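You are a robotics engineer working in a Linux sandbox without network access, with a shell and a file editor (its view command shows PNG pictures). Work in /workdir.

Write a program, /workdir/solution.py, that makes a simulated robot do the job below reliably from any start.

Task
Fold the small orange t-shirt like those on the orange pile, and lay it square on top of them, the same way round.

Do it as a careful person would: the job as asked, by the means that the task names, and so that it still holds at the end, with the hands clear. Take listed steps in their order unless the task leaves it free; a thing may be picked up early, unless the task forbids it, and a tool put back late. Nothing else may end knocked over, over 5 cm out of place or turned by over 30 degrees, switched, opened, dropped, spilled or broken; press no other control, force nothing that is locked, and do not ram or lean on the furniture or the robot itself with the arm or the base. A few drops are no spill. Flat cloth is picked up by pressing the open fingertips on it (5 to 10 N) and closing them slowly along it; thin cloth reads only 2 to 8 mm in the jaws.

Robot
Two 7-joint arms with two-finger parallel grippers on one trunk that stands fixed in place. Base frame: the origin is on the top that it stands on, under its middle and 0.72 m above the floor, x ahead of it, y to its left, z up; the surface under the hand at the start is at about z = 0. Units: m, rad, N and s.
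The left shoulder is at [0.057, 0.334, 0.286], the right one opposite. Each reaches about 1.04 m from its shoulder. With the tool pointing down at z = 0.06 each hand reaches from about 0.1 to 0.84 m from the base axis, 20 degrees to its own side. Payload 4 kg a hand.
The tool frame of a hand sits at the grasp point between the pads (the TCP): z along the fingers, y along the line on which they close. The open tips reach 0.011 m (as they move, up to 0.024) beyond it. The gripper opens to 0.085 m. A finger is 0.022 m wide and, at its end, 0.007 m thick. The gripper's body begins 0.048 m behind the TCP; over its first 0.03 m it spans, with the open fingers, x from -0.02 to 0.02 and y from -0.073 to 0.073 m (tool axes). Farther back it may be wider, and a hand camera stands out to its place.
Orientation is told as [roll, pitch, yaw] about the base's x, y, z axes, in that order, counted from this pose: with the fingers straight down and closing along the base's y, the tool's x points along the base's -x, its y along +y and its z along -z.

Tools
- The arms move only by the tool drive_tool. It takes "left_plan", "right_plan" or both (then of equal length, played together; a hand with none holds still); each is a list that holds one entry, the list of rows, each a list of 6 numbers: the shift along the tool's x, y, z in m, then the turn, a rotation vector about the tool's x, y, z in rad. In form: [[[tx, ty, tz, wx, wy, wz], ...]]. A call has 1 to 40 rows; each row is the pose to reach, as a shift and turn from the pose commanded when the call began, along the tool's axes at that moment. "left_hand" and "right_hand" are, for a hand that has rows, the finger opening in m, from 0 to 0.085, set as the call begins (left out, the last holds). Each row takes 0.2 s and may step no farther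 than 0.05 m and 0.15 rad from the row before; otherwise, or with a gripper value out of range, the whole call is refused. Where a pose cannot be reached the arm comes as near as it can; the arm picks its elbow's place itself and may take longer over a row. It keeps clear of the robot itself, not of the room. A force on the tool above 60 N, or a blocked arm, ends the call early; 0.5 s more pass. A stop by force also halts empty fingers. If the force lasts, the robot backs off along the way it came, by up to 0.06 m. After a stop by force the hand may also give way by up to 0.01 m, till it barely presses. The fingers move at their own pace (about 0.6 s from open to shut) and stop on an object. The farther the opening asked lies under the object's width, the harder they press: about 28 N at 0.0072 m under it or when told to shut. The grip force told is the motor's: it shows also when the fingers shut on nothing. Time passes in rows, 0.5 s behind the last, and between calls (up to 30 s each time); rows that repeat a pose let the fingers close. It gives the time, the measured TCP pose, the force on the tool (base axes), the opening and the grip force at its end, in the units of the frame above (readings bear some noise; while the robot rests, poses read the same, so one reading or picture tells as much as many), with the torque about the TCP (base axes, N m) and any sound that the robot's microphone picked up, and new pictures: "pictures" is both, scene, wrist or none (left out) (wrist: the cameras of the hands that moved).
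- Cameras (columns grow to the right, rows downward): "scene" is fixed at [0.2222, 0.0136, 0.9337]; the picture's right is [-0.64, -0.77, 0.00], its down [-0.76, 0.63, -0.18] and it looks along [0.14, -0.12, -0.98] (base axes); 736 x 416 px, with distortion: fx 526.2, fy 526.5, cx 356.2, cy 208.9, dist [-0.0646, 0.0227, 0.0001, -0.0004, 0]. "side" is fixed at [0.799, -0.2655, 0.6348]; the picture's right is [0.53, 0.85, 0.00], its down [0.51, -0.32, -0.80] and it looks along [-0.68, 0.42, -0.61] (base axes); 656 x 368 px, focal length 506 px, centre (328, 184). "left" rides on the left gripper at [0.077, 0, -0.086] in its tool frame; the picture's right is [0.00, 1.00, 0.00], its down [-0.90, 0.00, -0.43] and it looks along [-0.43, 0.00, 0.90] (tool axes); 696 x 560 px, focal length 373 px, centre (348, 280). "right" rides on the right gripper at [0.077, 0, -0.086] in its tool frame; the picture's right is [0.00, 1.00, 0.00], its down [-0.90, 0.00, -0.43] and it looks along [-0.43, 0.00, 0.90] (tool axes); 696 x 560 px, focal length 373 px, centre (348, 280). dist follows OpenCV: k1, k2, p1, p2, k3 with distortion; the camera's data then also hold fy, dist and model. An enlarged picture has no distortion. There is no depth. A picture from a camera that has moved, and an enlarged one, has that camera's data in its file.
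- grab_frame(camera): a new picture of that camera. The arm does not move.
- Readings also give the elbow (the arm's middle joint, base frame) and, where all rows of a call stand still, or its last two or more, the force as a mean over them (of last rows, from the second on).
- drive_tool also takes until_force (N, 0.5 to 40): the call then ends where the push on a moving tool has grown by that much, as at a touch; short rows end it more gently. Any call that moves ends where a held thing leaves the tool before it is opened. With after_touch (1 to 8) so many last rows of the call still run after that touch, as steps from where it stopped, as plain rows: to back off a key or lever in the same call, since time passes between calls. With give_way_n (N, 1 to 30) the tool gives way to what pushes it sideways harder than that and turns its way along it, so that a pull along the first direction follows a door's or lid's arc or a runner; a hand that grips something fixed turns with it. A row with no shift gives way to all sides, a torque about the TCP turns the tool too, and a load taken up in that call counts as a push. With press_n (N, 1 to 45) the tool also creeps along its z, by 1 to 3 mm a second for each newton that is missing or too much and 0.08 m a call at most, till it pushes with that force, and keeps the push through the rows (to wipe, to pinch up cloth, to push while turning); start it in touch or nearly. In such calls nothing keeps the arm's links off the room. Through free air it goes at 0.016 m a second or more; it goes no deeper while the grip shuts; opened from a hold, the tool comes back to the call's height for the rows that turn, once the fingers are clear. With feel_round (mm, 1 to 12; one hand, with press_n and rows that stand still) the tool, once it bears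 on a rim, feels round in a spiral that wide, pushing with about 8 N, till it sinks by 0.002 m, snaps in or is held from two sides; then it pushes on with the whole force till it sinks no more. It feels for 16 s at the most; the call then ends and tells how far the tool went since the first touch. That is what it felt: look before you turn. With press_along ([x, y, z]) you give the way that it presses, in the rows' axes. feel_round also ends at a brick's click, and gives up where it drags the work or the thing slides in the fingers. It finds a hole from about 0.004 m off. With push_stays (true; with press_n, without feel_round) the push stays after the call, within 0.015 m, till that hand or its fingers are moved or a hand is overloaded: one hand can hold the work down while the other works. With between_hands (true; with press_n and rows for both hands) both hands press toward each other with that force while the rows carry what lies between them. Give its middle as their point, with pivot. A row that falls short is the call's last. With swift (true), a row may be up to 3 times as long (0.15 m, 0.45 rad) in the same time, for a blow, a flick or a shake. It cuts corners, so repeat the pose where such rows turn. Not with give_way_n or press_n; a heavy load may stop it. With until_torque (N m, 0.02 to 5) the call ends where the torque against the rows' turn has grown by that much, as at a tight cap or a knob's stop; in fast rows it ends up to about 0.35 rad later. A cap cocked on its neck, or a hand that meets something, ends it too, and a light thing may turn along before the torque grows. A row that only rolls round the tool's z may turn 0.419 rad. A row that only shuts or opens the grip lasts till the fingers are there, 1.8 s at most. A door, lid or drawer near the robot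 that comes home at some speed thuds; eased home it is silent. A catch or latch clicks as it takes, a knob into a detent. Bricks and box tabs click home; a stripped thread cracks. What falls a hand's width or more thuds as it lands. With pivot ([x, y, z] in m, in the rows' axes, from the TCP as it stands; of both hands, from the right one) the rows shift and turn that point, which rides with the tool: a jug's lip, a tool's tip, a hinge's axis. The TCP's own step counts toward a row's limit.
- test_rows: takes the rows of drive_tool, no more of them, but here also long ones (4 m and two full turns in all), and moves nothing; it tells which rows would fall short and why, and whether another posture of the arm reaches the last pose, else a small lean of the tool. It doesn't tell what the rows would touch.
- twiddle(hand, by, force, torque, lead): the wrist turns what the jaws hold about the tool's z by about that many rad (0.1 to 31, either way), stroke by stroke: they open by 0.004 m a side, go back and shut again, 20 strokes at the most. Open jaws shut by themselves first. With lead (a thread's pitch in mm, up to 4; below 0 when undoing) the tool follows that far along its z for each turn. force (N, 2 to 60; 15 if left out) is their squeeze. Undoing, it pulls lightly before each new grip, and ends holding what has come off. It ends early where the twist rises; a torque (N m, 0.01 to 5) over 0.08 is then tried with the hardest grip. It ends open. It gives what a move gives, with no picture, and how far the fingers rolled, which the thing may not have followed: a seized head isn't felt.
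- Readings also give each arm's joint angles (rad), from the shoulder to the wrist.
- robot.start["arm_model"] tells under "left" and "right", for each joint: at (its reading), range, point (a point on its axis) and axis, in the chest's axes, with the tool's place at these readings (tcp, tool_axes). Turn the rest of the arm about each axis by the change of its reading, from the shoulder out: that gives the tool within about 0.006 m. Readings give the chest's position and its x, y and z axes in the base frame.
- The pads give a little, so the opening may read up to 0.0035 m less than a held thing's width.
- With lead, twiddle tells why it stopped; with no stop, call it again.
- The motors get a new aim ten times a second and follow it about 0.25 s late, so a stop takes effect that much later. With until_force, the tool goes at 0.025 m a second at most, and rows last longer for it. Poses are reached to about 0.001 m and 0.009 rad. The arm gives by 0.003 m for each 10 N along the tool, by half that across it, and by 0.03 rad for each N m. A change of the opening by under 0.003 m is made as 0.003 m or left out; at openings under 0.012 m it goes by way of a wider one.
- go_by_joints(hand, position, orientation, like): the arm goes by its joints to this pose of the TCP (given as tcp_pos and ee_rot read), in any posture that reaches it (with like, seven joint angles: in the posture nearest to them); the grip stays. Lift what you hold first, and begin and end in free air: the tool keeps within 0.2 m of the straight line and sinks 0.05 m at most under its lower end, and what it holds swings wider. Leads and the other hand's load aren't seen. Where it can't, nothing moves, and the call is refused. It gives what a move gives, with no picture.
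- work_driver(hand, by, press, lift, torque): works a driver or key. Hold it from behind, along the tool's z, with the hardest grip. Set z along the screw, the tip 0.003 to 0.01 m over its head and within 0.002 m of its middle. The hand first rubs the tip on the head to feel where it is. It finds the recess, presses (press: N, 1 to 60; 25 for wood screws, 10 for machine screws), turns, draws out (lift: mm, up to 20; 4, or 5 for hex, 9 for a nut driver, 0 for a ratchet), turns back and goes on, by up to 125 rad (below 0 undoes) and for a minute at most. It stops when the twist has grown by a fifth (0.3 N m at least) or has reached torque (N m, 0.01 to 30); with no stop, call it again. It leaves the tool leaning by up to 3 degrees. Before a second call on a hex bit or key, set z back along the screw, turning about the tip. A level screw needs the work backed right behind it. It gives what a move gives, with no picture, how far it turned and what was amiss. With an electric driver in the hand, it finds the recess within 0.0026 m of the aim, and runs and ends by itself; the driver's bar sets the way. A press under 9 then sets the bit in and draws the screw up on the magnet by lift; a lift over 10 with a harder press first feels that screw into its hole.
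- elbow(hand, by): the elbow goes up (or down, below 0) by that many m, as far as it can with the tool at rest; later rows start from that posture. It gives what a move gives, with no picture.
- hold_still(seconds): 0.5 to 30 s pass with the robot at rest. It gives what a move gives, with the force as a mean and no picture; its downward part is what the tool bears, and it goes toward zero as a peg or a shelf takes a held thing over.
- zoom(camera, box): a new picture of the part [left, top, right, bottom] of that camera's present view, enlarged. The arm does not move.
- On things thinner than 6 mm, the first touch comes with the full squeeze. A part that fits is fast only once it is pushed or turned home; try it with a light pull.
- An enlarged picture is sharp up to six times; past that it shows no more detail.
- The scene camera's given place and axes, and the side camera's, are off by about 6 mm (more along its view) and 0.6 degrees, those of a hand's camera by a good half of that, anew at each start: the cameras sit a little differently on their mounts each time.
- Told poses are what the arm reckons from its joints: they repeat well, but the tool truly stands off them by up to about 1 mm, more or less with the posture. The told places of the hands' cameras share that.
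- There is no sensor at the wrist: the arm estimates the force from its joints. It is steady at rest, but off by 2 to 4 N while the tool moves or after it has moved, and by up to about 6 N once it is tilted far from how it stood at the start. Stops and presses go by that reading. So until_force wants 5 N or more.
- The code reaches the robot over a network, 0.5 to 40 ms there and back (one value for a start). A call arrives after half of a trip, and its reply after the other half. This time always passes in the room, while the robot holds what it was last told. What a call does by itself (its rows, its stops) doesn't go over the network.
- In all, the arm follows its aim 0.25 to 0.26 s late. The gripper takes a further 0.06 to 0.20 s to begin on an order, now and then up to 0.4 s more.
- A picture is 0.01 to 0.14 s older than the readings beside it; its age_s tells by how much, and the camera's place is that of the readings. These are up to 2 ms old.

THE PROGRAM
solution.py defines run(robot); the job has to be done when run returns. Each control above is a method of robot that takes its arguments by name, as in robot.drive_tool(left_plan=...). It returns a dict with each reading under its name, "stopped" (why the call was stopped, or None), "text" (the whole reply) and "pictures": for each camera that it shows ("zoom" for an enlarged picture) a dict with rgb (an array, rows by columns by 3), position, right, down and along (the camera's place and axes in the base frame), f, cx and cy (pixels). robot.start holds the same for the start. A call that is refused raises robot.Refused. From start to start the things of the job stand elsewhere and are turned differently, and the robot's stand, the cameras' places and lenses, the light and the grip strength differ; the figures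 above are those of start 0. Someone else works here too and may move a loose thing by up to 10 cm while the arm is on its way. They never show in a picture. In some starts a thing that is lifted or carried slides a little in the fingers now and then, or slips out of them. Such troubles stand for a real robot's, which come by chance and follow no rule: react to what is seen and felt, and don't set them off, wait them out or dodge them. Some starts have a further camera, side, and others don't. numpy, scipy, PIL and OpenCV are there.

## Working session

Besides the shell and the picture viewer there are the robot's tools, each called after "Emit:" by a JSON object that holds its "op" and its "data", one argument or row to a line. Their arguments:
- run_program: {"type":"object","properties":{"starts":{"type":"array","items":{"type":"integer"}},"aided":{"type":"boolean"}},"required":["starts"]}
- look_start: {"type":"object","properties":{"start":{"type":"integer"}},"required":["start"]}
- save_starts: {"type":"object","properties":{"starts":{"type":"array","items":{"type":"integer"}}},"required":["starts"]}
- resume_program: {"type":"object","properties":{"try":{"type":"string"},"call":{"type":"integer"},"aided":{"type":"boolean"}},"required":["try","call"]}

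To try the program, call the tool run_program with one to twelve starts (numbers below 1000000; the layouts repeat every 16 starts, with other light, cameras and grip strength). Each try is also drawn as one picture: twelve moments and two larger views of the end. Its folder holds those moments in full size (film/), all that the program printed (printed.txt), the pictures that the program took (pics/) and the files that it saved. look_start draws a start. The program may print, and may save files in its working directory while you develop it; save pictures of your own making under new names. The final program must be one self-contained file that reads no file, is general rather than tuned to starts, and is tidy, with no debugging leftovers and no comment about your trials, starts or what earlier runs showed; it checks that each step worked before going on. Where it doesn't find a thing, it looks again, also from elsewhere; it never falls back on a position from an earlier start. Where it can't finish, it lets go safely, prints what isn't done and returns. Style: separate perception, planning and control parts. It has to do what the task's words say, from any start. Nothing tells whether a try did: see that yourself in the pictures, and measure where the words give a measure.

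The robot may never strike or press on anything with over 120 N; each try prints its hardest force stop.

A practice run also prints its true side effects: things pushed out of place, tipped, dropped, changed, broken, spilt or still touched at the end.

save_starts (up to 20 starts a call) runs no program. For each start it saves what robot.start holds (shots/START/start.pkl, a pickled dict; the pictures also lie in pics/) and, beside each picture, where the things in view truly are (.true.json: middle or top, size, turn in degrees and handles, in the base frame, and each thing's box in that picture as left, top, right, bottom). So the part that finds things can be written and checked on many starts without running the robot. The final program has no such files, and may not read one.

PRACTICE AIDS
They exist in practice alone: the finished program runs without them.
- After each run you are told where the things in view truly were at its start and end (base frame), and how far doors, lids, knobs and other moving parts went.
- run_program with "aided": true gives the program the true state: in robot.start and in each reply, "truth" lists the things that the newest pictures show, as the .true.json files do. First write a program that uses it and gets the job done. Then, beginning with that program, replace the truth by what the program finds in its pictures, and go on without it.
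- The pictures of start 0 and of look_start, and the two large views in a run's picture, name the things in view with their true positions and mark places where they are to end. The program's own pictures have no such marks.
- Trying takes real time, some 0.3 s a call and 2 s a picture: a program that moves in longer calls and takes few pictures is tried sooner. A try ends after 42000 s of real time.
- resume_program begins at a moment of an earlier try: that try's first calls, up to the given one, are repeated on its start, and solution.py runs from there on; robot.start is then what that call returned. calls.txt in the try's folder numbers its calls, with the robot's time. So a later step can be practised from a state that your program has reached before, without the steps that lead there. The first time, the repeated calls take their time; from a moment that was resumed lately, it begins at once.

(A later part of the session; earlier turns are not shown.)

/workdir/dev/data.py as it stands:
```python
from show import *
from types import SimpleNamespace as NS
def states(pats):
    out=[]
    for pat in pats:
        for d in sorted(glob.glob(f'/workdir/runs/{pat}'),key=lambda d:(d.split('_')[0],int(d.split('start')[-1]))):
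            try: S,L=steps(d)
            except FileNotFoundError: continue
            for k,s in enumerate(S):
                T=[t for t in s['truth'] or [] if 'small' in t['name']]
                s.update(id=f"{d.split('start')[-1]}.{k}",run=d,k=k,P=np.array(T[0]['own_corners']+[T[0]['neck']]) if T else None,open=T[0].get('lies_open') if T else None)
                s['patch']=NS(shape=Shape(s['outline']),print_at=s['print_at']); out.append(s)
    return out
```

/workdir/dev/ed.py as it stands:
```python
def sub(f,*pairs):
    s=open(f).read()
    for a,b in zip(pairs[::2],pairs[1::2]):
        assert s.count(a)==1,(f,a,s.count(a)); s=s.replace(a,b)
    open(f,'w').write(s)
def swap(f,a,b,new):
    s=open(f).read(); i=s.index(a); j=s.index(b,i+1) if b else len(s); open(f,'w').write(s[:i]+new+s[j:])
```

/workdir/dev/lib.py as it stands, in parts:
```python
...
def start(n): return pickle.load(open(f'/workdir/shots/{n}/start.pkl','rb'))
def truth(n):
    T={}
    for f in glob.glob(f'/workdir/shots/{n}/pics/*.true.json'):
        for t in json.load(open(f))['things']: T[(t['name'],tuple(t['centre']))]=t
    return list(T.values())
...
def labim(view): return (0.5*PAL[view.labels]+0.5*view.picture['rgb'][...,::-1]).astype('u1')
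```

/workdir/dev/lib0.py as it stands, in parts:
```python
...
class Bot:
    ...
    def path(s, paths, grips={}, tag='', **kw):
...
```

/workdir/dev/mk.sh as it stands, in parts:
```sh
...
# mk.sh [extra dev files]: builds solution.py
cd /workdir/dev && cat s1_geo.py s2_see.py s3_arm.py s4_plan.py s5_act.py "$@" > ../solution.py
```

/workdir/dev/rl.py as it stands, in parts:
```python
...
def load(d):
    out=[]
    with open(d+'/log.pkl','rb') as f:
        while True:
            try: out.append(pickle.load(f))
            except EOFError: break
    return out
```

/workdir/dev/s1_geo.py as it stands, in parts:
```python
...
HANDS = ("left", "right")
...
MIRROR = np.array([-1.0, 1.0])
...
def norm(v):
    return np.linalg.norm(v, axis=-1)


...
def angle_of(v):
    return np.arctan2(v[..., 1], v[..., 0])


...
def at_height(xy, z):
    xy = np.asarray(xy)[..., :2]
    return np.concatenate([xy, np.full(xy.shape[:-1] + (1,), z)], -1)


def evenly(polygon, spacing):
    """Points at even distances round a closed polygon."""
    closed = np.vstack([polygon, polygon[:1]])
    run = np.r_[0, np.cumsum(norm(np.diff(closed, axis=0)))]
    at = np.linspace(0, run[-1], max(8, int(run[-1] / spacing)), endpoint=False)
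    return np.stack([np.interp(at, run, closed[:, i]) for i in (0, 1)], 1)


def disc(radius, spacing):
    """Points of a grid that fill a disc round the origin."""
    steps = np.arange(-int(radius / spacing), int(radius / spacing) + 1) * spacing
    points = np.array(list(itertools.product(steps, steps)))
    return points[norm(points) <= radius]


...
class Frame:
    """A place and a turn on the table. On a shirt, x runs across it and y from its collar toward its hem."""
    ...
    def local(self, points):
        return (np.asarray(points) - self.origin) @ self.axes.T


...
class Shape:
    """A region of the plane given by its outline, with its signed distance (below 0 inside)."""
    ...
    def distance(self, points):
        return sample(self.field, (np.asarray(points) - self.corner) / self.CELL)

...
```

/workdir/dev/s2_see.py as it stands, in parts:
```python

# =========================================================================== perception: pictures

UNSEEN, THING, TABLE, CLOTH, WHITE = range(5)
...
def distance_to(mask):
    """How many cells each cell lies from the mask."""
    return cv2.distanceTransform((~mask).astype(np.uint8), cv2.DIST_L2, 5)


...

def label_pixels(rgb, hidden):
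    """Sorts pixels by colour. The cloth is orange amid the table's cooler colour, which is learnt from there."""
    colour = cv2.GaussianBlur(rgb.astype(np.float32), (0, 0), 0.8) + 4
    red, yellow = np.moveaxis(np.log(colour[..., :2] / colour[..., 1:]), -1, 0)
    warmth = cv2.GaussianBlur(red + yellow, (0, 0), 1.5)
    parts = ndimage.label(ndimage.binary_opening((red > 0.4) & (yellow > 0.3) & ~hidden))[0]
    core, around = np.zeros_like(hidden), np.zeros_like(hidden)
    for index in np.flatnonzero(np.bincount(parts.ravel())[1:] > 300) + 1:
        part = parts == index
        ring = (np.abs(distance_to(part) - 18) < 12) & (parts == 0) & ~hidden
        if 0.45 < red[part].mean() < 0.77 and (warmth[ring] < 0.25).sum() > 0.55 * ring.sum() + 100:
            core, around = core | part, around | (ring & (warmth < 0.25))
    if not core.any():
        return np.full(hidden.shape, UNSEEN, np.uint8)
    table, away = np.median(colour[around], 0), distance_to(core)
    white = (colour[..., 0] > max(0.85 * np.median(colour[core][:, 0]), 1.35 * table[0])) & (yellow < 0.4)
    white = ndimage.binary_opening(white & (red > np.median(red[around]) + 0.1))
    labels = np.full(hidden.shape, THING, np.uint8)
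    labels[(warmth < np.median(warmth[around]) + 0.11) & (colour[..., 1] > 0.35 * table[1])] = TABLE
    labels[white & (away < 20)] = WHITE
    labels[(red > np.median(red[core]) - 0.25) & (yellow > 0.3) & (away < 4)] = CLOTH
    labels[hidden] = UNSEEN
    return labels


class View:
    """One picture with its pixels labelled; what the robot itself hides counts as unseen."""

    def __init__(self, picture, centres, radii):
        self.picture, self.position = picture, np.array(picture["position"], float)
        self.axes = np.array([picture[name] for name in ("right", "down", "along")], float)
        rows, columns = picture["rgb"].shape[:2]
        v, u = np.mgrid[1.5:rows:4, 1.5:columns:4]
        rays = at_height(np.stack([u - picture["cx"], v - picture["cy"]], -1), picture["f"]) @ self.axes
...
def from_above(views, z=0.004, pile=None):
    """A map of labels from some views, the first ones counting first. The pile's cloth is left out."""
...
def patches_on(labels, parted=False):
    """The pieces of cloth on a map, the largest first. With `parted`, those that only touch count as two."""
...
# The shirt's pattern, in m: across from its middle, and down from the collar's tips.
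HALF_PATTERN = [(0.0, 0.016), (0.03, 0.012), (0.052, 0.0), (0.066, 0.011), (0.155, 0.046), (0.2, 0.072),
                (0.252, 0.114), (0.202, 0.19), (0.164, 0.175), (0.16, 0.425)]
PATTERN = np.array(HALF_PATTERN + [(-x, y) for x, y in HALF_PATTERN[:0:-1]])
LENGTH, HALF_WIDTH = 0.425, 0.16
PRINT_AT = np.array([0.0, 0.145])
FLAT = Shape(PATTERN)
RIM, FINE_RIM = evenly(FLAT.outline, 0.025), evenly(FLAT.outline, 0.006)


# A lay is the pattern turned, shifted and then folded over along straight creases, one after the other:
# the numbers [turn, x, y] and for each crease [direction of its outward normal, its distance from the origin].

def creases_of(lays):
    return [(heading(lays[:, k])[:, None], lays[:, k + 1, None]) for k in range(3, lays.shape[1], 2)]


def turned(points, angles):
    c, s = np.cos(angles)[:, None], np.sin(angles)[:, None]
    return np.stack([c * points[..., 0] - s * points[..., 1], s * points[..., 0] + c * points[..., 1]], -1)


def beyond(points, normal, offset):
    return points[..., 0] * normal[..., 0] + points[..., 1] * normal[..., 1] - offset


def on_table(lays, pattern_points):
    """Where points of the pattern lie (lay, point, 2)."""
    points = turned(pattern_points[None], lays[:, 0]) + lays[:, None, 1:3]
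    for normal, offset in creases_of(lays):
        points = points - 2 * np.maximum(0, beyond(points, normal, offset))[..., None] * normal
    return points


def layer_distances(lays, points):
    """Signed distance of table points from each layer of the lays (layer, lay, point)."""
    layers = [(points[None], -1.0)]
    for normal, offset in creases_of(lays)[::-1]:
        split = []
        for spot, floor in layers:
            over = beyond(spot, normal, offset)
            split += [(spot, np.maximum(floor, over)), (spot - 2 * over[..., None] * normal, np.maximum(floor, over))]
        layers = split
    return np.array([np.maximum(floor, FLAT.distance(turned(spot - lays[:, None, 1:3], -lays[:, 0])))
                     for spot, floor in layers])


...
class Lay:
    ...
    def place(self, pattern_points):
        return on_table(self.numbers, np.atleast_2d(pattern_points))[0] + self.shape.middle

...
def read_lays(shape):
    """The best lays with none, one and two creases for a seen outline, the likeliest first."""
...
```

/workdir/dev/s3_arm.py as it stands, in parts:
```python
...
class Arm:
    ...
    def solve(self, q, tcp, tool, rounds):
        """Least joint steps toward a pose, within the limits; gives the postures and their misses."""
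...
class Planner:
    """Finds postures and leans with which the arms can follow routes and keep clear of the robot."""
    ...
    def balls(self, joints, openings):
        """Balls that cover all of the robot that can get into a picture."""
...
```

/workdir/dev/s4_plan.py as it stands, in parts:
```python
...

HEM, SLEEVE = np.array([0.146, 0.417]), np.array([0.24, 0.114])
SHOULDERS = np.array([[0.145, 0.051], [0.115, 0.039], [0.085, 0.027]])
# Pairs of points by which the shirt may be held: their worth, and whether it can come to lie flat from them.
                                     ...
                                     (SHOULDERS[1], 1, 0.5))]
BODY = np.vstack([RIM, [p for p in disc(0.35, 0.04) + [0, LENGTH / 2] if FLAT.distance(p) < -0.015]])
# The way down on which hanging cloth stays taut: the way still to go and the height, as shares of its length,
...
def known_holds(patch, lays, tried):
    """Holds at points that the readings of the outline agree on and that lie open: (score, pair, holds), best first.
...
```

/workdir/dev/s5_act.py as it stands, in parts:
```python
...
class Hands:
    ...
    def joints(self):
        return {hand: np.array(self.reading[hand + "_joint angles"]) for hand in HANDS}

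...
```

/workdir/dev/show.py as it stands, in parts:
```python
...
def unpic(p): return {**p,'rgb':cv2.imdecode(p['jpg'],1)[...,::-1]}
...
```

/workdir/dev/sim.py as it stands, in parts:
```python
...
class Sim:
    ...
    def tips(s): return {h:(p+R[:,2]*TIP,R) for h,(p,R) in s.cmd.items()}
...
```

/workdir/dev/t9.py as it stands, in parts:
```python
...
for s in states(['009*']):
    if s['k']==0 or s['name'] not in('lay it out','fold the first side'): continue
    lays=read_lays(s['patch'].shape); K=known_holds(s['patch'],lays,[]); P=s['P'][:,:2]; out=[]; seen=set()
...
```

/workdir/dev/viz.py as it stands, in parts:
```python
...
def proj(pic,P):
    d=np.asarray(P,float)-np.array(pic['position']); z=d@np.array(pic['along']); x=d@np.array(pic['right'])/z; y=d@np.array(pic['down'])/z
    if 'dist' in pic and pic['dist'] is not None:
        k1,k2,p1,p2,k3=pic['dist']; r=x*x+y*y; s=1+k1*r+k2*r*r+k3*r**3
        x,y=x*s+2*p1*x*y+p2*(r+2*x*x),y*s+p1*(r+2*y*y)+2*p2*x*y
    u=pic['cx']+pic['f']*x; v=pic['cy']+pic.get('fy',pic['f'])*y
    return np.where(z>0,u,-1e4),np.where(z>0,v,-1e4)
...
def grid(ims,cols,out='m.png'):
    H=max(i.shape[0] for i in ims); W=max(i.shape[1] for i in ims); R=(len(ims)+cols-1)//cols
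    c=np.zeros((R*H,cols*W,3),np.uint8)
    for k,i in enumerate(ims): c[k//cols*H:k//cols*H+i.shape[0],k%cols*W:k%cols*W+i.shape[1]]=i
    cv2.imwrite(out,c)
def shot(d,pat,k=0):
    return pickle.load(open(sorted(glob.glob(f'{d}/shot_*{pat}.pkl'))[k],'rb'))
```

```bash
cd /workdir/dev; export OMP_NUM_THREADS=1 OPENBLAS_NUM_THREADS=1; cat e3.py; ls ../runs/007_start0; cat > t10.py <<'E'
from data import *
im=np.full((1000,800,3),255,'u1'); px=lambda p:(np.asarray(p)*2000+[100,60]).astype('i4')
for x in np.arange(0,.3,.05): cv2.line(im,tuple(px([x,0]).tolist()),tuple(px([x,.45]).tolist()),(200,200,200))
for y in np.arange(0,.46,.05): cv2.line(im,tuple(px([0,y]).tolist()),tuple(px([.3,y]).tolist()),(200,200,200))
rng=np.random.default_rng(1)
for s in states(['009*']):
    if s['id'] in('3.5','4.5','11.4','12.6'):
        P=s['P'][:,:2]; hem=P[:2].mean(0); F=Frame(P[4],angle_of(hem-P[4])-np.pi/2); o=F.local(s['outline']); o[:,1]+=0.012
        for m in (1,-1): cv2.polylines(im,[px(o*[m,1])],True,rng.integers(0,220,3).tolist(),1)
cv2.polylines(im,[px(PATTERN)],True,(0,0,255),2); cv2.imwrite('/workdir/m.png',im)
E
python t10.py
```

```text
def run(robot):
    b=Bot(robot); b.note('start')
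    seed=int(abs(robot.start['left_tcp_pos'][0])*1e4); rng=np.random.default_rng(seed)
    def tr(**k):
        try:
            r=robot.test_rows(**k); b.last={**b.last,'text':r['text'],'keys':list(r.keys())}; b.note('test')
        except robot.Refused as e: print('ref',e)
    tr(left_plan=[[[0,0,-0.3,0,0,0],[0,0,-0.3,0,0,1.5]]])
    tr(left_plan=[[[0,-0.15,0,0,0,0],[0,-0.3,0,0,0,0]]],right_plan=[[[0,0.15,0,0,0,0],[0,0.3,0,0,0,0]]])
    if seed%3==0:
        for yl,yr in [(0,0),(np.pi/2,-np.pi/2),(-np.pi/2,np.pi/2),(np.pi,np.pi)]:
            for h,s,y in (('left',1,yl),('right',-1,yr)):
                try:
                    b.last=robot.go_by_joints(hand=h,position=[0.4,0.2*s,0.15],orientation=[0,0,y]); b.note('joints')
                except robot.Refused as e: print('ref',e)
            for d in (0.1,0.085,0.07,0.06,0.05,0.04):
                via(b,{'left':[([0.4,d,0.15],None)],'right':[([0.4,-d,0.15],None)]},grips={'left':0.03,'right':0.03},tag=f'close {d} {yl:.1f}')
            via(b,{'left':[([0.4,0.2,0.15],None)],'right':[([0.4,-0.2,0.15],None)]},tag='apart')
        return
    for i in range(30):
        W={}
        for h,s in (('left',1),('right',-1)):
            p=[rng.uniform(0.18,0.58),s*rng.uniform(0.1,0.35),rng.uniform(0.14,0.42)]
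            W[h]=[(p,ori(s*rng.uniform(-0.9,1.8),rng.uniform(-0.3,0.2),rng.uniform(-0.2,0.2)))]
        try:
            p0={h:b.pose(h) for h in W}
            via(b,W,tag=('rnd',W))
        except robot.Refused as e: print('ref',e)
calls.txt
film
film.png
log.pkl
pics
printed.txt
shot_01_start.pkl
shot_02_shut.pkl
shot_03_hang.pkl
shot_04_look.pkl
shot_05_shut.pkl
shot_06_hang2.pkl
shot_07_side.pkl
shot_08_look.pkl
solution.py
```

View /workdir/m.png

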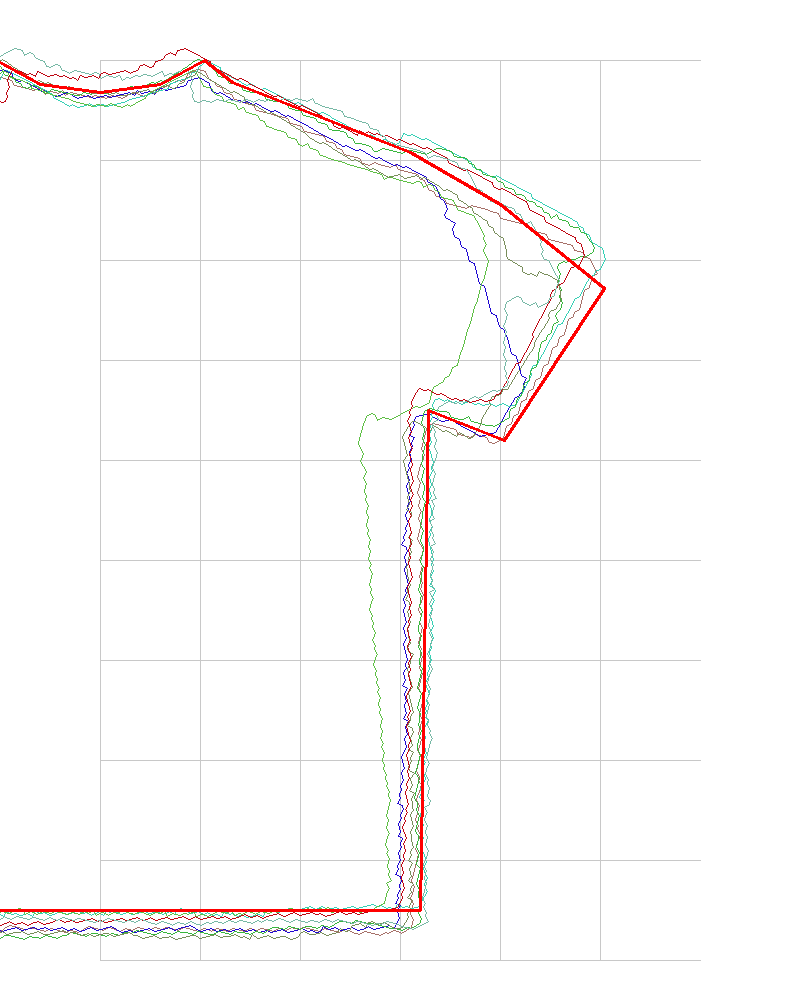

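```bash
cd /workdir/dev; export OMP_NUM_THREADS=1 OPENBLAS_NUM_THREADS=1; python - <<'E'
from ed import *
sub('s2_see.py','''(0.155, 0.046), (0.2, 0.072),
                (0.252, 0.114), (0.202, 0.19), (0.164, 0.175), (0.16, 0.425)]''','''(0.155, 0.049), (0.2, 0.069),
                (0.25, 0.1), (0.2, 0.184), (0.16, 0.172), (0.157, 0.433)]''','LENGTH, HALF_WIDTH = 0.425, 0.16','LENGTH, HALF_WIDTH = 0.433, 0.158')
sub('s4_plan.py','HEM, SLEEVE = np.array([0.146, 0.417]), np.array([0.24, 0.114])','HEM, SLEEVE = np.array([0.144, 0.425]), np.array([0.237, 0.103])',
'[[0.145, 0.051], [0.115, 0.039], [0.085, 0.027]]','[[0.145, 0.053], [0.115, 0.04], [0.085, 0.027]]')
E
cat > t11.py <<'E'
from data import *
nm=['HH','SS','sh1','sh2','sh3']+['hs','hs','h-sh','h-sh']*2
ims=[]
for d in sorted(glob.glob('../runs/007_*')):
    for k in (0,1):
        try: s=shot(d,'look',k)
        except Exception as e: continue
        best=None
        for c,p in s['pictures'].items():
            if c not in HANDS: continue
            v=View(p,np.array([[9,9,9.]]),np.array([.01])); ps=[q for q in patches_on(from_above([v])) if q.shape.middle[1]<0.25]
            if ps and (best is None or ps[0].shape.area>best[0].shape.area): best=ps[0],p
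        if not best: continue
        pa,p=best; lab=d.split('start')[1]+f' a{pa.shape.area*1000:.0f}'
        if k:
            K=known_holds(pa,read_lays(pa.shape),[]); lab+=''.join(f' {nm[q]} {sc:.2f}' for sc,q,_ in K[:1])
        o=pa.shape.outline; ims.append(top(p,s.get('truth'),(o.min(0)+o.max(0))/2,(.6,.6),.0024,label=lab))
grid(ims,6,'/workdir/m.png')
E
python t11.py
```

```text
(no output)
```

View /workdir/m.png

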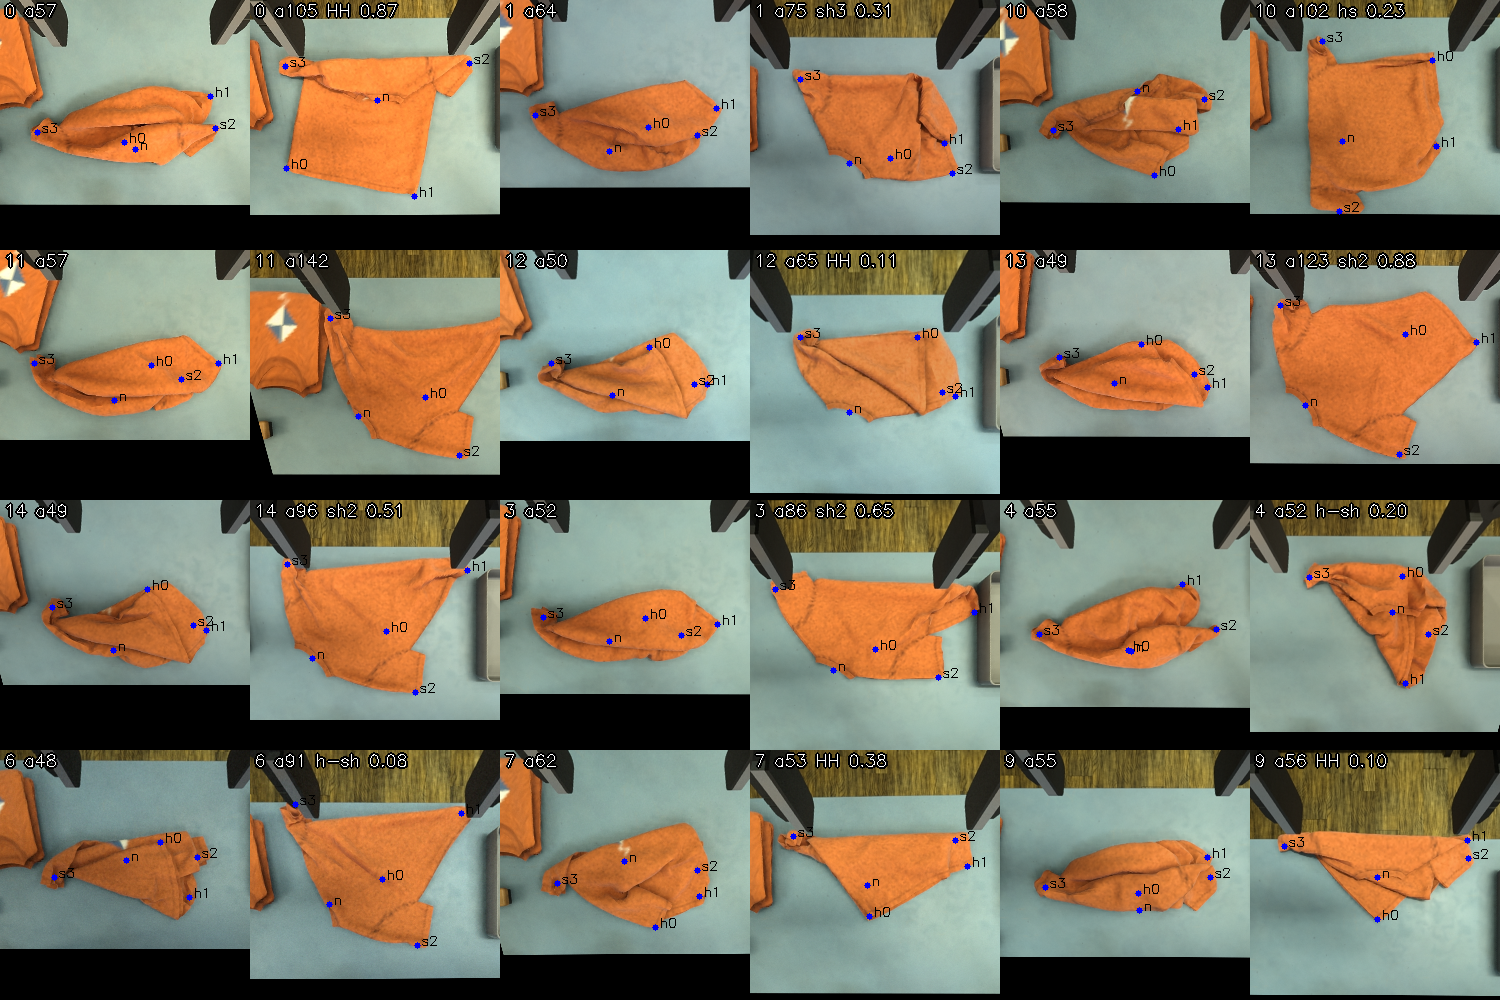

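```bash
cd /workdir/dev; export OMP_NUM_THREADS=1 OPENBLAS_NUM_THREADS=1; cat > t12.py <<'E'
from data import *
ims=[]
for s in states(['009*']):
    if s['id'] in('0.0','3.0','8.0','15.0'):
        o=s['outline']; c=(o.min(0)+o.max(0))/2; im=top(unpic(s['pics'][-1]),s['truth'],c,(.28,.28),.0007,label=s['id']); px=lambda p:(int(200-(p[1]-c[1])/.0007),int(200-(p[0]-c[0])/.0007))
        for p,out,sh in s['patch'].shape.tips(): cv2.putText(im,f'{sh:.2f}',px(p+0.012*out),0,.45,(0,255,255),1)
        ims.append(im)
        p=[e for e in s['calls'] if e['pics']]; e=[e for e in p if e['args'].get('pictures')=='wrist'][0]; q=list(e['pics'].values())[0]
        ims.append(top(unpic(q),None,c,(.28,.28),.0007))
grid(ims,4,'/workdir/m.png')
E
python t12.py
```

```text
(no output)
```

View /workdir/m.png

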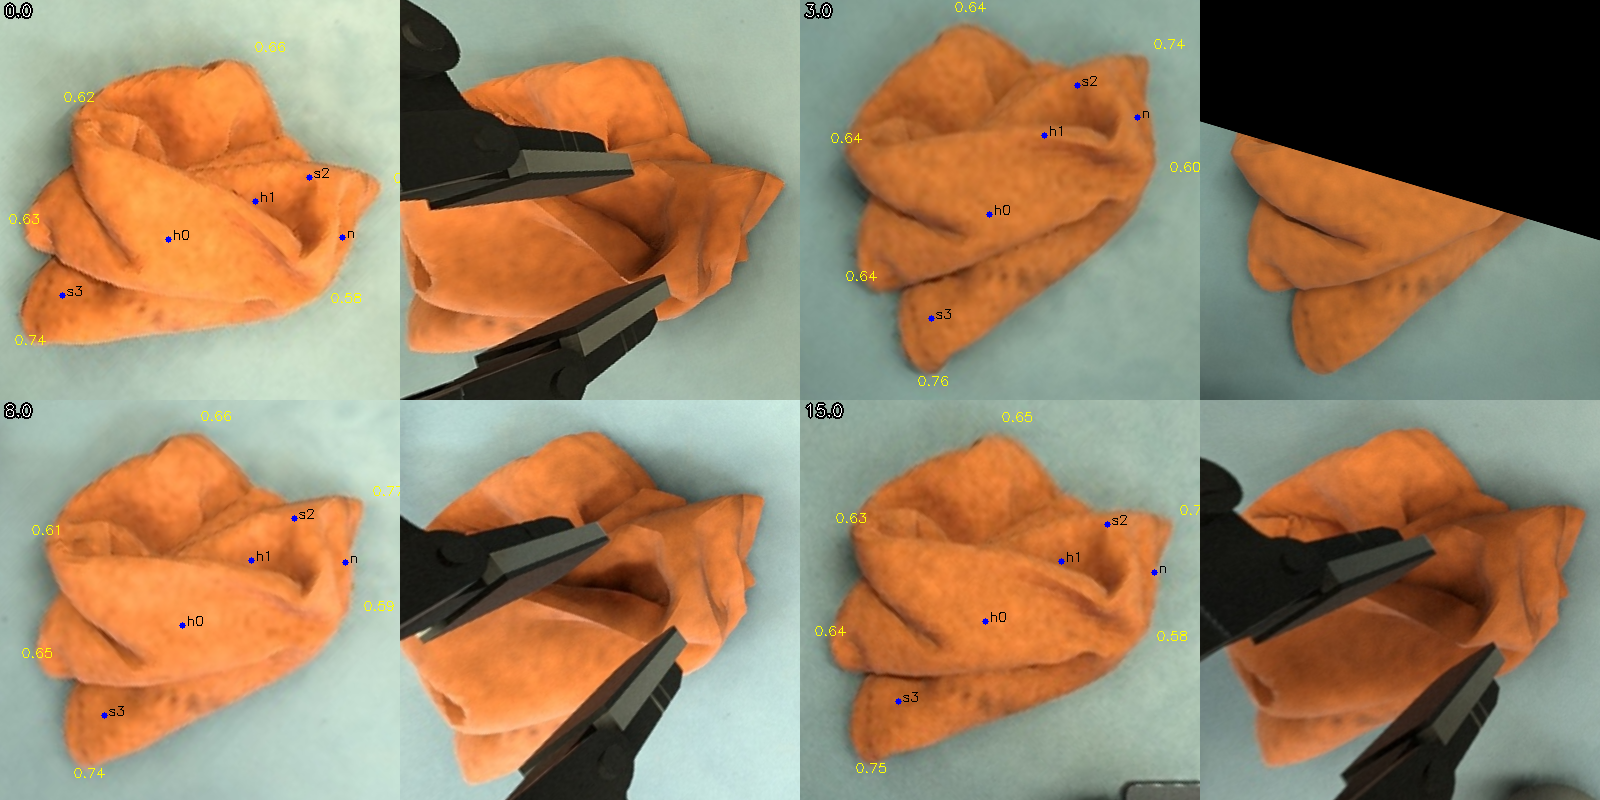

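```bash
cd /workdir/dev; export OMP_NUM_THREADS=1 OPENBLAS_NUM_THREADS=1; cat > t13.py <<'E'
from data import *
L=load('../runs/009_start2'); pl=Planner(start(2)); ims=[]
for e in L:
    if e['kind']=='call' and e['pics'] and len(ims)<6:
        r=e['r']; c,p=list(e['pics'].items())[0]
        v=View(unpic(p),*pl.balls({h:np.array(r[h+'_joint angles']) for h in HANDS},{h:r[h+'_width'] for h in HANDS}))
        print(e['n'],c,[(q.shape.middle.round(2),round(q.shape.area,3),q.whole,q.print_at) for q in patches_on(from_above([v],0.0),True)])
        ims+=[cv2.resize(i,(400,322)) for i in (v.picture['rgb'][...,::-1],labim(v))] if len(ims)<6 else []
grid(ims,6,'/workdir/m.png')
E
python t13.py
```

```text
3 left [(array([0.43, 0.42]), 0.043, True, array([0.46184546, 0.42359015])), (array([0.27, 0.11]), 0.007, False, None)]
5 left []
8 right [(array([0.26, 0.07]), 0.036, True, None), (array([0.45, 0.41]), 0.026, False, array([0.47594249, 0.4574776 ]))]
```

View /workdir/m.png

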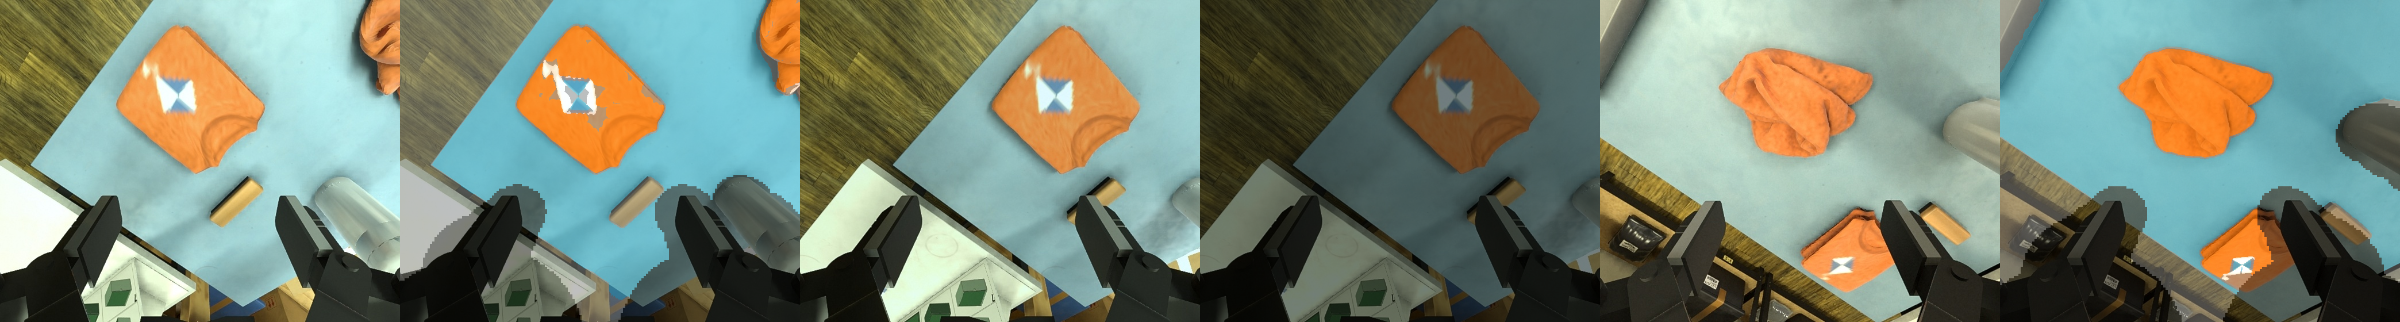

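```bash
cd /workdir/dev; export OMP_NUM_THREADS=1 OPENBLAS_NUM_THREADS=1; cat > t14.py <<'E'
from data import *
np.set_printoptions(precision=2,suppress=True,linewidth=170)
for n in (0,1,2,3,4,6,7,8,9,11,12,15):
    L=load(f'../runs/009_start{n}'); T=truth(n); pl=Planner(start(n)); R={k:[] for k in ('table','pile','pile5','brush','floor')}; cnt=0
    g=lambda k:np.array(max([t for t in T if k in t['name']],key=lambda t:t['centre'][2])['centre'])
    for e in L:
        if e['kind']!='call' or e['args'].get('pictures')!='wrist' or cnt>14: continue
        r=e['r']
        for c,p in e['pics'].items():
            if r[c+'_width']<0.08: continue
            cnt+=1; p=unpic(p); col=cv2.GaussianBlur(p['rgb'].astype('f4'),(0,0),.8)+4; ry=np.log(col[...,:2]/col[...,1:])
            cool=(ry.sum(-1)<0.25)&(col[...,1]>70); tb=np.median(ry[cool],0); R['table'].append(tb)
            def at(P):
                u,v=proj(p,P); ok=(u>0)&(u<695)&(v>0)&(v<330)
                return ry[v[ok].astype(int),u[ok].astype(int)]-tb if ok.mean()>.7 else None
            ring=disc(.085,.004); ring=ring[(norm(ring)>.06)&(ring[:,0]<0.02)]
            a=at(at_height(g('folded')[:2]+ring,.04))
            if a is not None and np.median(a[:,0])>.3: R['pile'].append(np.median(a,0)); R['pile5'].append(np.percentile(a,10,0))
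            a=at(at_height(g('brush')[:2]+disc(.012,.003),.03))
            if a is not None and np.median(a[:,0])>.2: R['brush'].append(np.median(a,0))
            a=at(at_height(disc(.1,.01)+[1.3,0],-.72))
            if a is not None: R['floor'].append(np.median(a,0))
    print(n,*[f"{k} {np.min(v,0)}{np.max(v,0)}" for k,v in R.items() if v])
E
python t14.py
```

```text
0 table [-0.14  0.1 ][-0.1   0.11] pile [0.74 0.79][0.75 0.83] pile5 [0.72 0.75][0.73 0.79] brush [0.45 0.64][0.47 0.73] floor [0.32 0.73][0.34 0.78]
1 table [-0.14 -0.  ][-0.13  0.02] pile [0.74 0.78][0.78 0.84] pile5 [0.73 0.72][0.76 0.79] brush [0.41 0.49][0.46 0.63] floor [0.31 0.72][0.33 0.74]
2 table [-0.25  0.  ][-0.12  0.08] pile [0.68 0.68][0.75 0.84] pile5 [0.64 0.63][0.74 0.78] brush [0.4  0.48][0.42 0.56] floor [0.3  0.73][0.31 0.75]
3 table [-0.19  0.06][-0.15  0.08] pile [0.76 0.7 ][0.8  0.86] pile5 [0.72 0.6 ][0.78 0.81] brush [0.43 0.55][0.45 0.63] floor [0.32 0.74][0.34 0.77]
4 table [-0.13  0.07][-0.12  0.09] pile [0.76 0.83][0.79 0.85] pile5 [0.75 0.76][0.77 0.81] brush [0.39 0.49][0.45 0.64] floor [0.33 0.74][0.34 0.77]
6 table [-0.19  0.01][-0.1   0.07] pile [0.75 0.76][0.77 0.85] pile5 [0.69 0.59][0.75 0.8 ] brush [0.41 0.49][0.44 0.6 ] floor [0.32 0.76][0.33 0.79]
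7 table [-0.17  0.06][-0.12  0.09] pile [0.75 0.82][0.77 0.85] pile5 [0.74 0.77][0.75 0.79] brush [0.41 0.5 ][0.44 0.62] floor [0.33 0.74][0.34 0.77]
8 table [-0.14  0.03][-0.13  0.06] pile [0.7  0.69][0.74 0.8 ] pile5 [0.68 0.66][0.72 0.75] brush [0.39 0.48][0.43 0.57] floor [0.3 0.7][0.3  0.71]Traceback (most recent call last):
  File "/workdir/dev/t14.py", line 19, in <module>
    a=at(at_height(g('brush')[:2]+disc(.012,.003),.03))
                   ~^^^^^^^^^
  File "/workdir/dev/t14.py", line 5, in <lambda>
    g=lambda k:np.array(max([t for t in T if k in t['name']],key=lambda t:t['centre'][2])['centre'])
                        ~~~^^^^^^^^^^^^^^^^^^^^^^^^^^^^^^^^^^^^^^^^^^^^^^^^^^^^^^^^^^^^^^
ValueError: max() iterable argument is empty
```

```bash
cd /workdir/dev; export OMP_NUM_THREADS=1 OPENBLAS_NUM_THREADS=1; mkdir -p old; cp s?_*.py old/; cat > /tmp/ed2.py <<'E'
import sys; sys.path.insert(0,'/workdir/dev')
from ed import *
swap('s2_see.py','def label_pixels','class View','''def label_pixels(rgb, hidden):
    """Sorts pixels by how their colour differs from the table's, which is the cool one in the picture."""
    colour = cv2.GaussianBlur(rgb.astype(np.float32), (0, 0), 0.8) + 4
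    red, yellow = np.moveaxis(np.log(colour[..., :2] / colour[..., 1:]), -1, 0)
    warmth = cv2.GaussianBlur(red + yellow, (0, 0), 1.5)
    cool = (warmth < 0.3) & (colour[..., 1] > 40) & ~hidden
    if cool.sum() < 2000:
        return np.full(hidden.shape, UNSEEN, np.uint8)
    red, yellow = red - np.percentile(red[cool], 35), yellow - np.median(yellow[cool])
    parts = ndimage.label(ndimage.binary_opening((red > 0.53) & (yellow > 0.3) & ~hidden))[0]
    core, around = np.zeros_like(hidden), np.zeros_like(hidden)
    for index in np.flatnonzero(np.bincount(parts.ravel())[1:] > 300) + 1:
        part = parts == index
        ring = (np.abs(distance_to(part) - 18) < 12) & (parts == 0) & ~hidden
        if 0.58 < red[part].mean() < 0.97 and cool[ring].sum() > 0.45 * ring.sum() + 100:
            core, around = core | part, around | (ring & cool)
    if not core.any():
        return np.full(hidden.shape, UNSEEN, np.uint8)
    table, away = np.median(colour[around], 0), distance_to(core)
    white = (colour[..., 0] > max(0.85 * np.median(colour[core][:, 0]), 1.35 * table[0])) & (yellow < 0.33)
    white = ndimage.binary_opening(white & (red > np.median(red[around]) + 0.1))
    labels = np.full(hidden.shape, THING, np.uint8)
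    labels[(warmth < np.median(warmth[around]) + 0.11) & (colour[..., 1] > 0.35 * table[1])] = TABLE
    labels[white & (away < 20)] = WHITE
    labels[(red > np.median(red[core]) - 0.26) & (yellow > 0.25) & (away < 4)] = CLOTH
    labels[hidden] = UNSEEN
    return labels


''')
swap('s2_see.py','FLAT = Shape(PATTERN)',None,'''FLAT = Shape(PATTERN)
RIM = evenly(FLAT.outline, 0.005)
COLLAR_RIM = RIM[(np.abs(RIM[:, 0]) < 0.1) & (RIM[:, 1] < 0.1)]
HEM_RIM = RIM[RIM[:, 1] > LENGTH - 0.06]
BODY_RIM = RIM[(np.abs(RIM[:, 0]) < 0.13) | (RIM[:, 1] > 0.2)]


def fitted(shape, rim, frame, reach=0.012):
    """The frame, near the given one, in which these points of a rim lie best on the outline."""
    for scale in np.geomspace(reach, 0.005, 8):
        points = frame.place(rim)
        slope = np.stack([shape.distance(points + d) - shape.distance(points - d) for d in 0.002 * np.eye(2)], 1) / 0.004
        middle, off = points.mean(0), shape.distance(points)
        lever = (points - middle)[:, ::-1] * MIRROR
        weights = 1 / (1 + (off / scale) ** 2)
        rates = np.column_stack([slope, (lever * slope).sum(1)]) * weights[:, None]
        step = np.linalg.solve(rates.T @ rates + np.diag([0.3, 0.3, 0.003]), -rates.T @ (off * weights))
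        frame = Frame(Frame(middle + step[:2], step[2]).place(frame.origin - middle), frame.angle + step[2])
    return frame


def agreement(shape, points, tolerance):
    """The share of the points that lie on the outline."""
    return np.exp(-(shape.distance(points) / tolerance) ** 2).mean(-1)


def onto_outline(shape, point, direction, reach):
    """Where a line that comes from outside along this direction meets the outline near the point, or None."""
    line = point + np.outer(np.arange(-reach, reach, 0.001), direction)
    inside = shape.distance(line) < 0
    return line[np.argmax(inside)] if inside.any() and not inside[0] else None


# A part of the shirt that shows in its outline: how sure that is, the pattern's frame there, and two spots by which
# to take it, on the table and on the pattern.
Part = namedtuple("Part", "score frame spots points")


def find_collar(shape):
    """The collar with the shoulders on either side of it."""
    edge = evenly(shape.outline, 0.004)
    before, after = np.roll(edge, 14, 0), np.roll(edge, -14, 0)
    frames = [Frame((a + b) / 2, angle_of(b - a)) for a, b in zip(before, after)]
    rough = agreement(shape, np.array([frame.place(COLLAR_RIM - [0, 0.003]) for frame in frames]), 0.007)
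    peaks = np.flatnonzero(rough == ndimage.maximum_filter1d(rough, 15, mode="wrap"))
    found = []
    for i in peaks[np.argsort(-rough[peaks])][:5]:
        frame = fitted(shape, COLLAR_RIM, frames[i], 0.007)
        notch, *tips = shape.distance(frame.place([[0, 0.008], [-0.05, 0.008], [0.05, 0.008]]))
        score = agreement(shape, frame.place(COLLAR_RIM), 0.004) * np.clip((notch - max(tips)) / 0.007, 0, 1)
        shoulders = [shoulder_spot(shape, frame, side) for side in (-1, 1)]
        if all(shoulders):
            spots, points = (np.array(part) for part in zip(*shoulders))
            found.append(Part(score * np.interp(np.abs(points[:, 0]).mean(), (0.08, 0.13), (0.6, 1)), frame, spots, points))
    return max(found, key=lambda part: part.score, default=Part(0.0, None, None, None))


def shoulder_spot(shape, frame, side):
    """The spot just inside a shoulder's edge, as far from the collar as that edge runs true; and its pattern point."""
    found = []
    for x in np.arange(0.08, 0.165, 0.01):
        point = np.array([side * x, np.interp(x, *np.transpose(HALF_PATTERN[:6]))])
        edge = onto_outline(shape, frame.place(point), frame.axes[1], 0.008 + 0.3 * (x - 0.06))
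        if edge is None:
            break
        found.append((edge + 0.009 * frame.axes[1], point + [0, 0.009]))
    return found[max(0, len(found) - 3)] if found else None


def find_hem(shape):
    """The hem with its two corners."""
    found = []
    for (a, _, _), (b, _, _) in itertools.permutations(shape.tips(), 2):
        frame = Frame(Frame((a + b) / 2, angle_of(b - a)).place([0, -LENGTH]), angle_of(b - a))
        if abs(norm(b - a) - 2 * HALF_WIDTH + 0.01) < 0.035 and frame.local(shape.middle)[1] < LENGTH - 0.08:
            frame = fitted(shape, HEM_RIM, frame)
            points = np.array([[-1], [1]]) * [HALF_WIDTH - 0.014, 0] + [0, LENGTH - 0.008]
            corners = [corner_spot(shape, frame, point) for point in points]
            score = agreement(shape, frame.place(HEM_RIM), 0.012) * min(fit for _, fit in corners)
            found.append(Part(score, frame, np.array([spot for spot, _ in corners]), points))
    return max(found, key=lambda part: part.score, default=Part(0.0, None, None, None))


def corner_spot(shape, frame, point):
    """Where a point of the pattern lies when the rim near it is fitted by itself, and how well that fits."""
    rim = RIM[norm(RIM - point) < 0.05]
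    frame = fitted(shape, rim, frame, 0.02)
    return frame.place(point), agreement(shape, frame.place(rim), 0.006)
''')
E
python /tmp/ed2.py; python - <<'E'
from ed import *
sub('s4_plan.py','BODY = np.vstack([RIM, [','BODY = np.vstack([RIM[::5], [')
E
cat > t15.py <<'E'
from data import *
S=[(s['id'],s['patch'].shape,s['P'][:,:2]) for s in states(sys.argv[1:]) if s['k'] and s['name'] in('lay it out','fold the first side')]
if '009*' in sys.argv:
  for d in sorted(glob.glob('../runs/007_*')):
    s=shot(d,'look',1); T=[t for t in s['truth'] if 'small' in t['name']][0]
    ps=[q for c,p in s['pictures'].items() if c in HANDS for q in patches_on(from_above([View(p,np.array([[9,9,9.]]),np.array([.01]))]),True) if q.shape.middle[1]<0.25]
    S.append(('7:'+d.split('start')[1],max(ps,key=lambda q:q.shape.area).shape,np.array(T['own_corners']+[T['neck']])[:,:2]))
A=[];B=[]; t=time.time()
for i,sh,P in S:
    c,h=find_collar(sh),find_hem(sh)
    ok=c.score>0 and norm(c.frame.place([0,.012])-P[4])<.025; exposed=sh.distance(P[4])>-0.012
    if c.score>0.15 or (exposed and sh.area>.06): A.append((c.score,f"{i}{'+' if ok else 'X' if not exposed else 'x'}"+(f"({c.points[0,0]*-100:.0f},{c.points[1,0]*100:.0f})" if ok else '')))
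    ok=h.score>0 and norm(h.spots[:,None]-P[:2]).min(1).max()<.04; exposed=sh.distance(P[:2]).min()>-.012 and norm(P[0]-P[1])>.27
    if h.score>0.15 or exposed: B.append((h.score,f"{i}{'+' if ok else 'X' if not exposed else 'x'}"))
print((time.time()-t)/len(S))
for L in (A,B): print(*[f'{a:.2f}:{b}' for a,b in sorted(L,reverse=True)],'\n')
E
python t15.py '009*'
```

```text
0.03785676569552035
0.97:7:13+(14,14) 0.95:1.6+(14,14) 0.95:12.5+(14,14) 0.94:11.3+(14,14) 0.92:7.6+(14,14) 0.91:11.4+(14,14) 0.91:4.5+(14,14) 0.80:3.5+(14,14) 0.79:8.3+(13,14) 0.79:15.5+(14,14) 0.78:15.6+(14,14) 0.78:7:1+(14,14) 0.70:0.4+(14,8) 0.67:0.3+(14,14) 0.66:15.4+(14,13) 0.62:7:12+(12,14) 0.56:7:14+(14,14) 0.53:9.6x 0.51:0.1X 0.47:0.2X 0.44:12.2x 0.42:7:6x 0.40:6.1X 0.39:6.4X 0.39:15.3x 0.37:4.3x 0.36:9.5x 0.34:0.5+(14,8) 0.33:7.3x 0.33:8.6X 0.32:7.1X 0.32:9.4x 0.30:15.2X 0.30:6.6X 0.30:4.4+(14,14) 0.29:3.3X 0.29:8.1X 0.29:7:7X 0.27:12.4+(8,12) 0.24:7:3x 0.24:4.1X 0.22:12.3X 0.22:11.1X 0.21:11.2X 0.18:12.6x 0.17:12.1X 0.17:4.2x 0.16:1.1X 0.16:3.2X 0.07:3.4x 0.00:8.5x 0.00:8.2x 0.00:7:11x 0.00:7.2x 0.00:1.2x 0.00:0.6x 

0.97:12.6+ 0.96:15.5+ 0.96:3.5+ 0.94:4.5+ 0.93:8.6+ 0.93:11.4+ 0.91:7:0+ 0.91:0.3+ 0.83:1.4+ 0.82:1.3+ 0.81:0.4+ 0.79:7:7+ 0.76:15.6+ 0.71:12.4+ 0.69:12.3X 0.65:8.4+ 0.60:1.6X 0.59:9.5X 0.58:9.4X 0.56:6.2x 0.55:7:6X 0.53:4.4X 0.52:0.6+ 0.52:7:14X 0.51:7.5X 0.50:1.2X 0.50:0.2X 0.49:15.4X 0.48:8.5X 0.48:1.5X 0.47:3.4X 0.47:12.5X 0.46:7:3X 0.46:7:1X 0.45:0.5X 0.45:7:9+ 0.43:11.2X 0.43:9.2X 0.43:7:13X 0.41:7.3X 0.40:11.3X 0.40:4.3X 0.38:8.3X 0.38:3.1X 0.37:15.3x 0.36:7:10X 0.34:7.6X 0.34:7.4X 0.32:6.3X 0.32:7.2X 0.21:7:11X 0.19:7:12X 
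```

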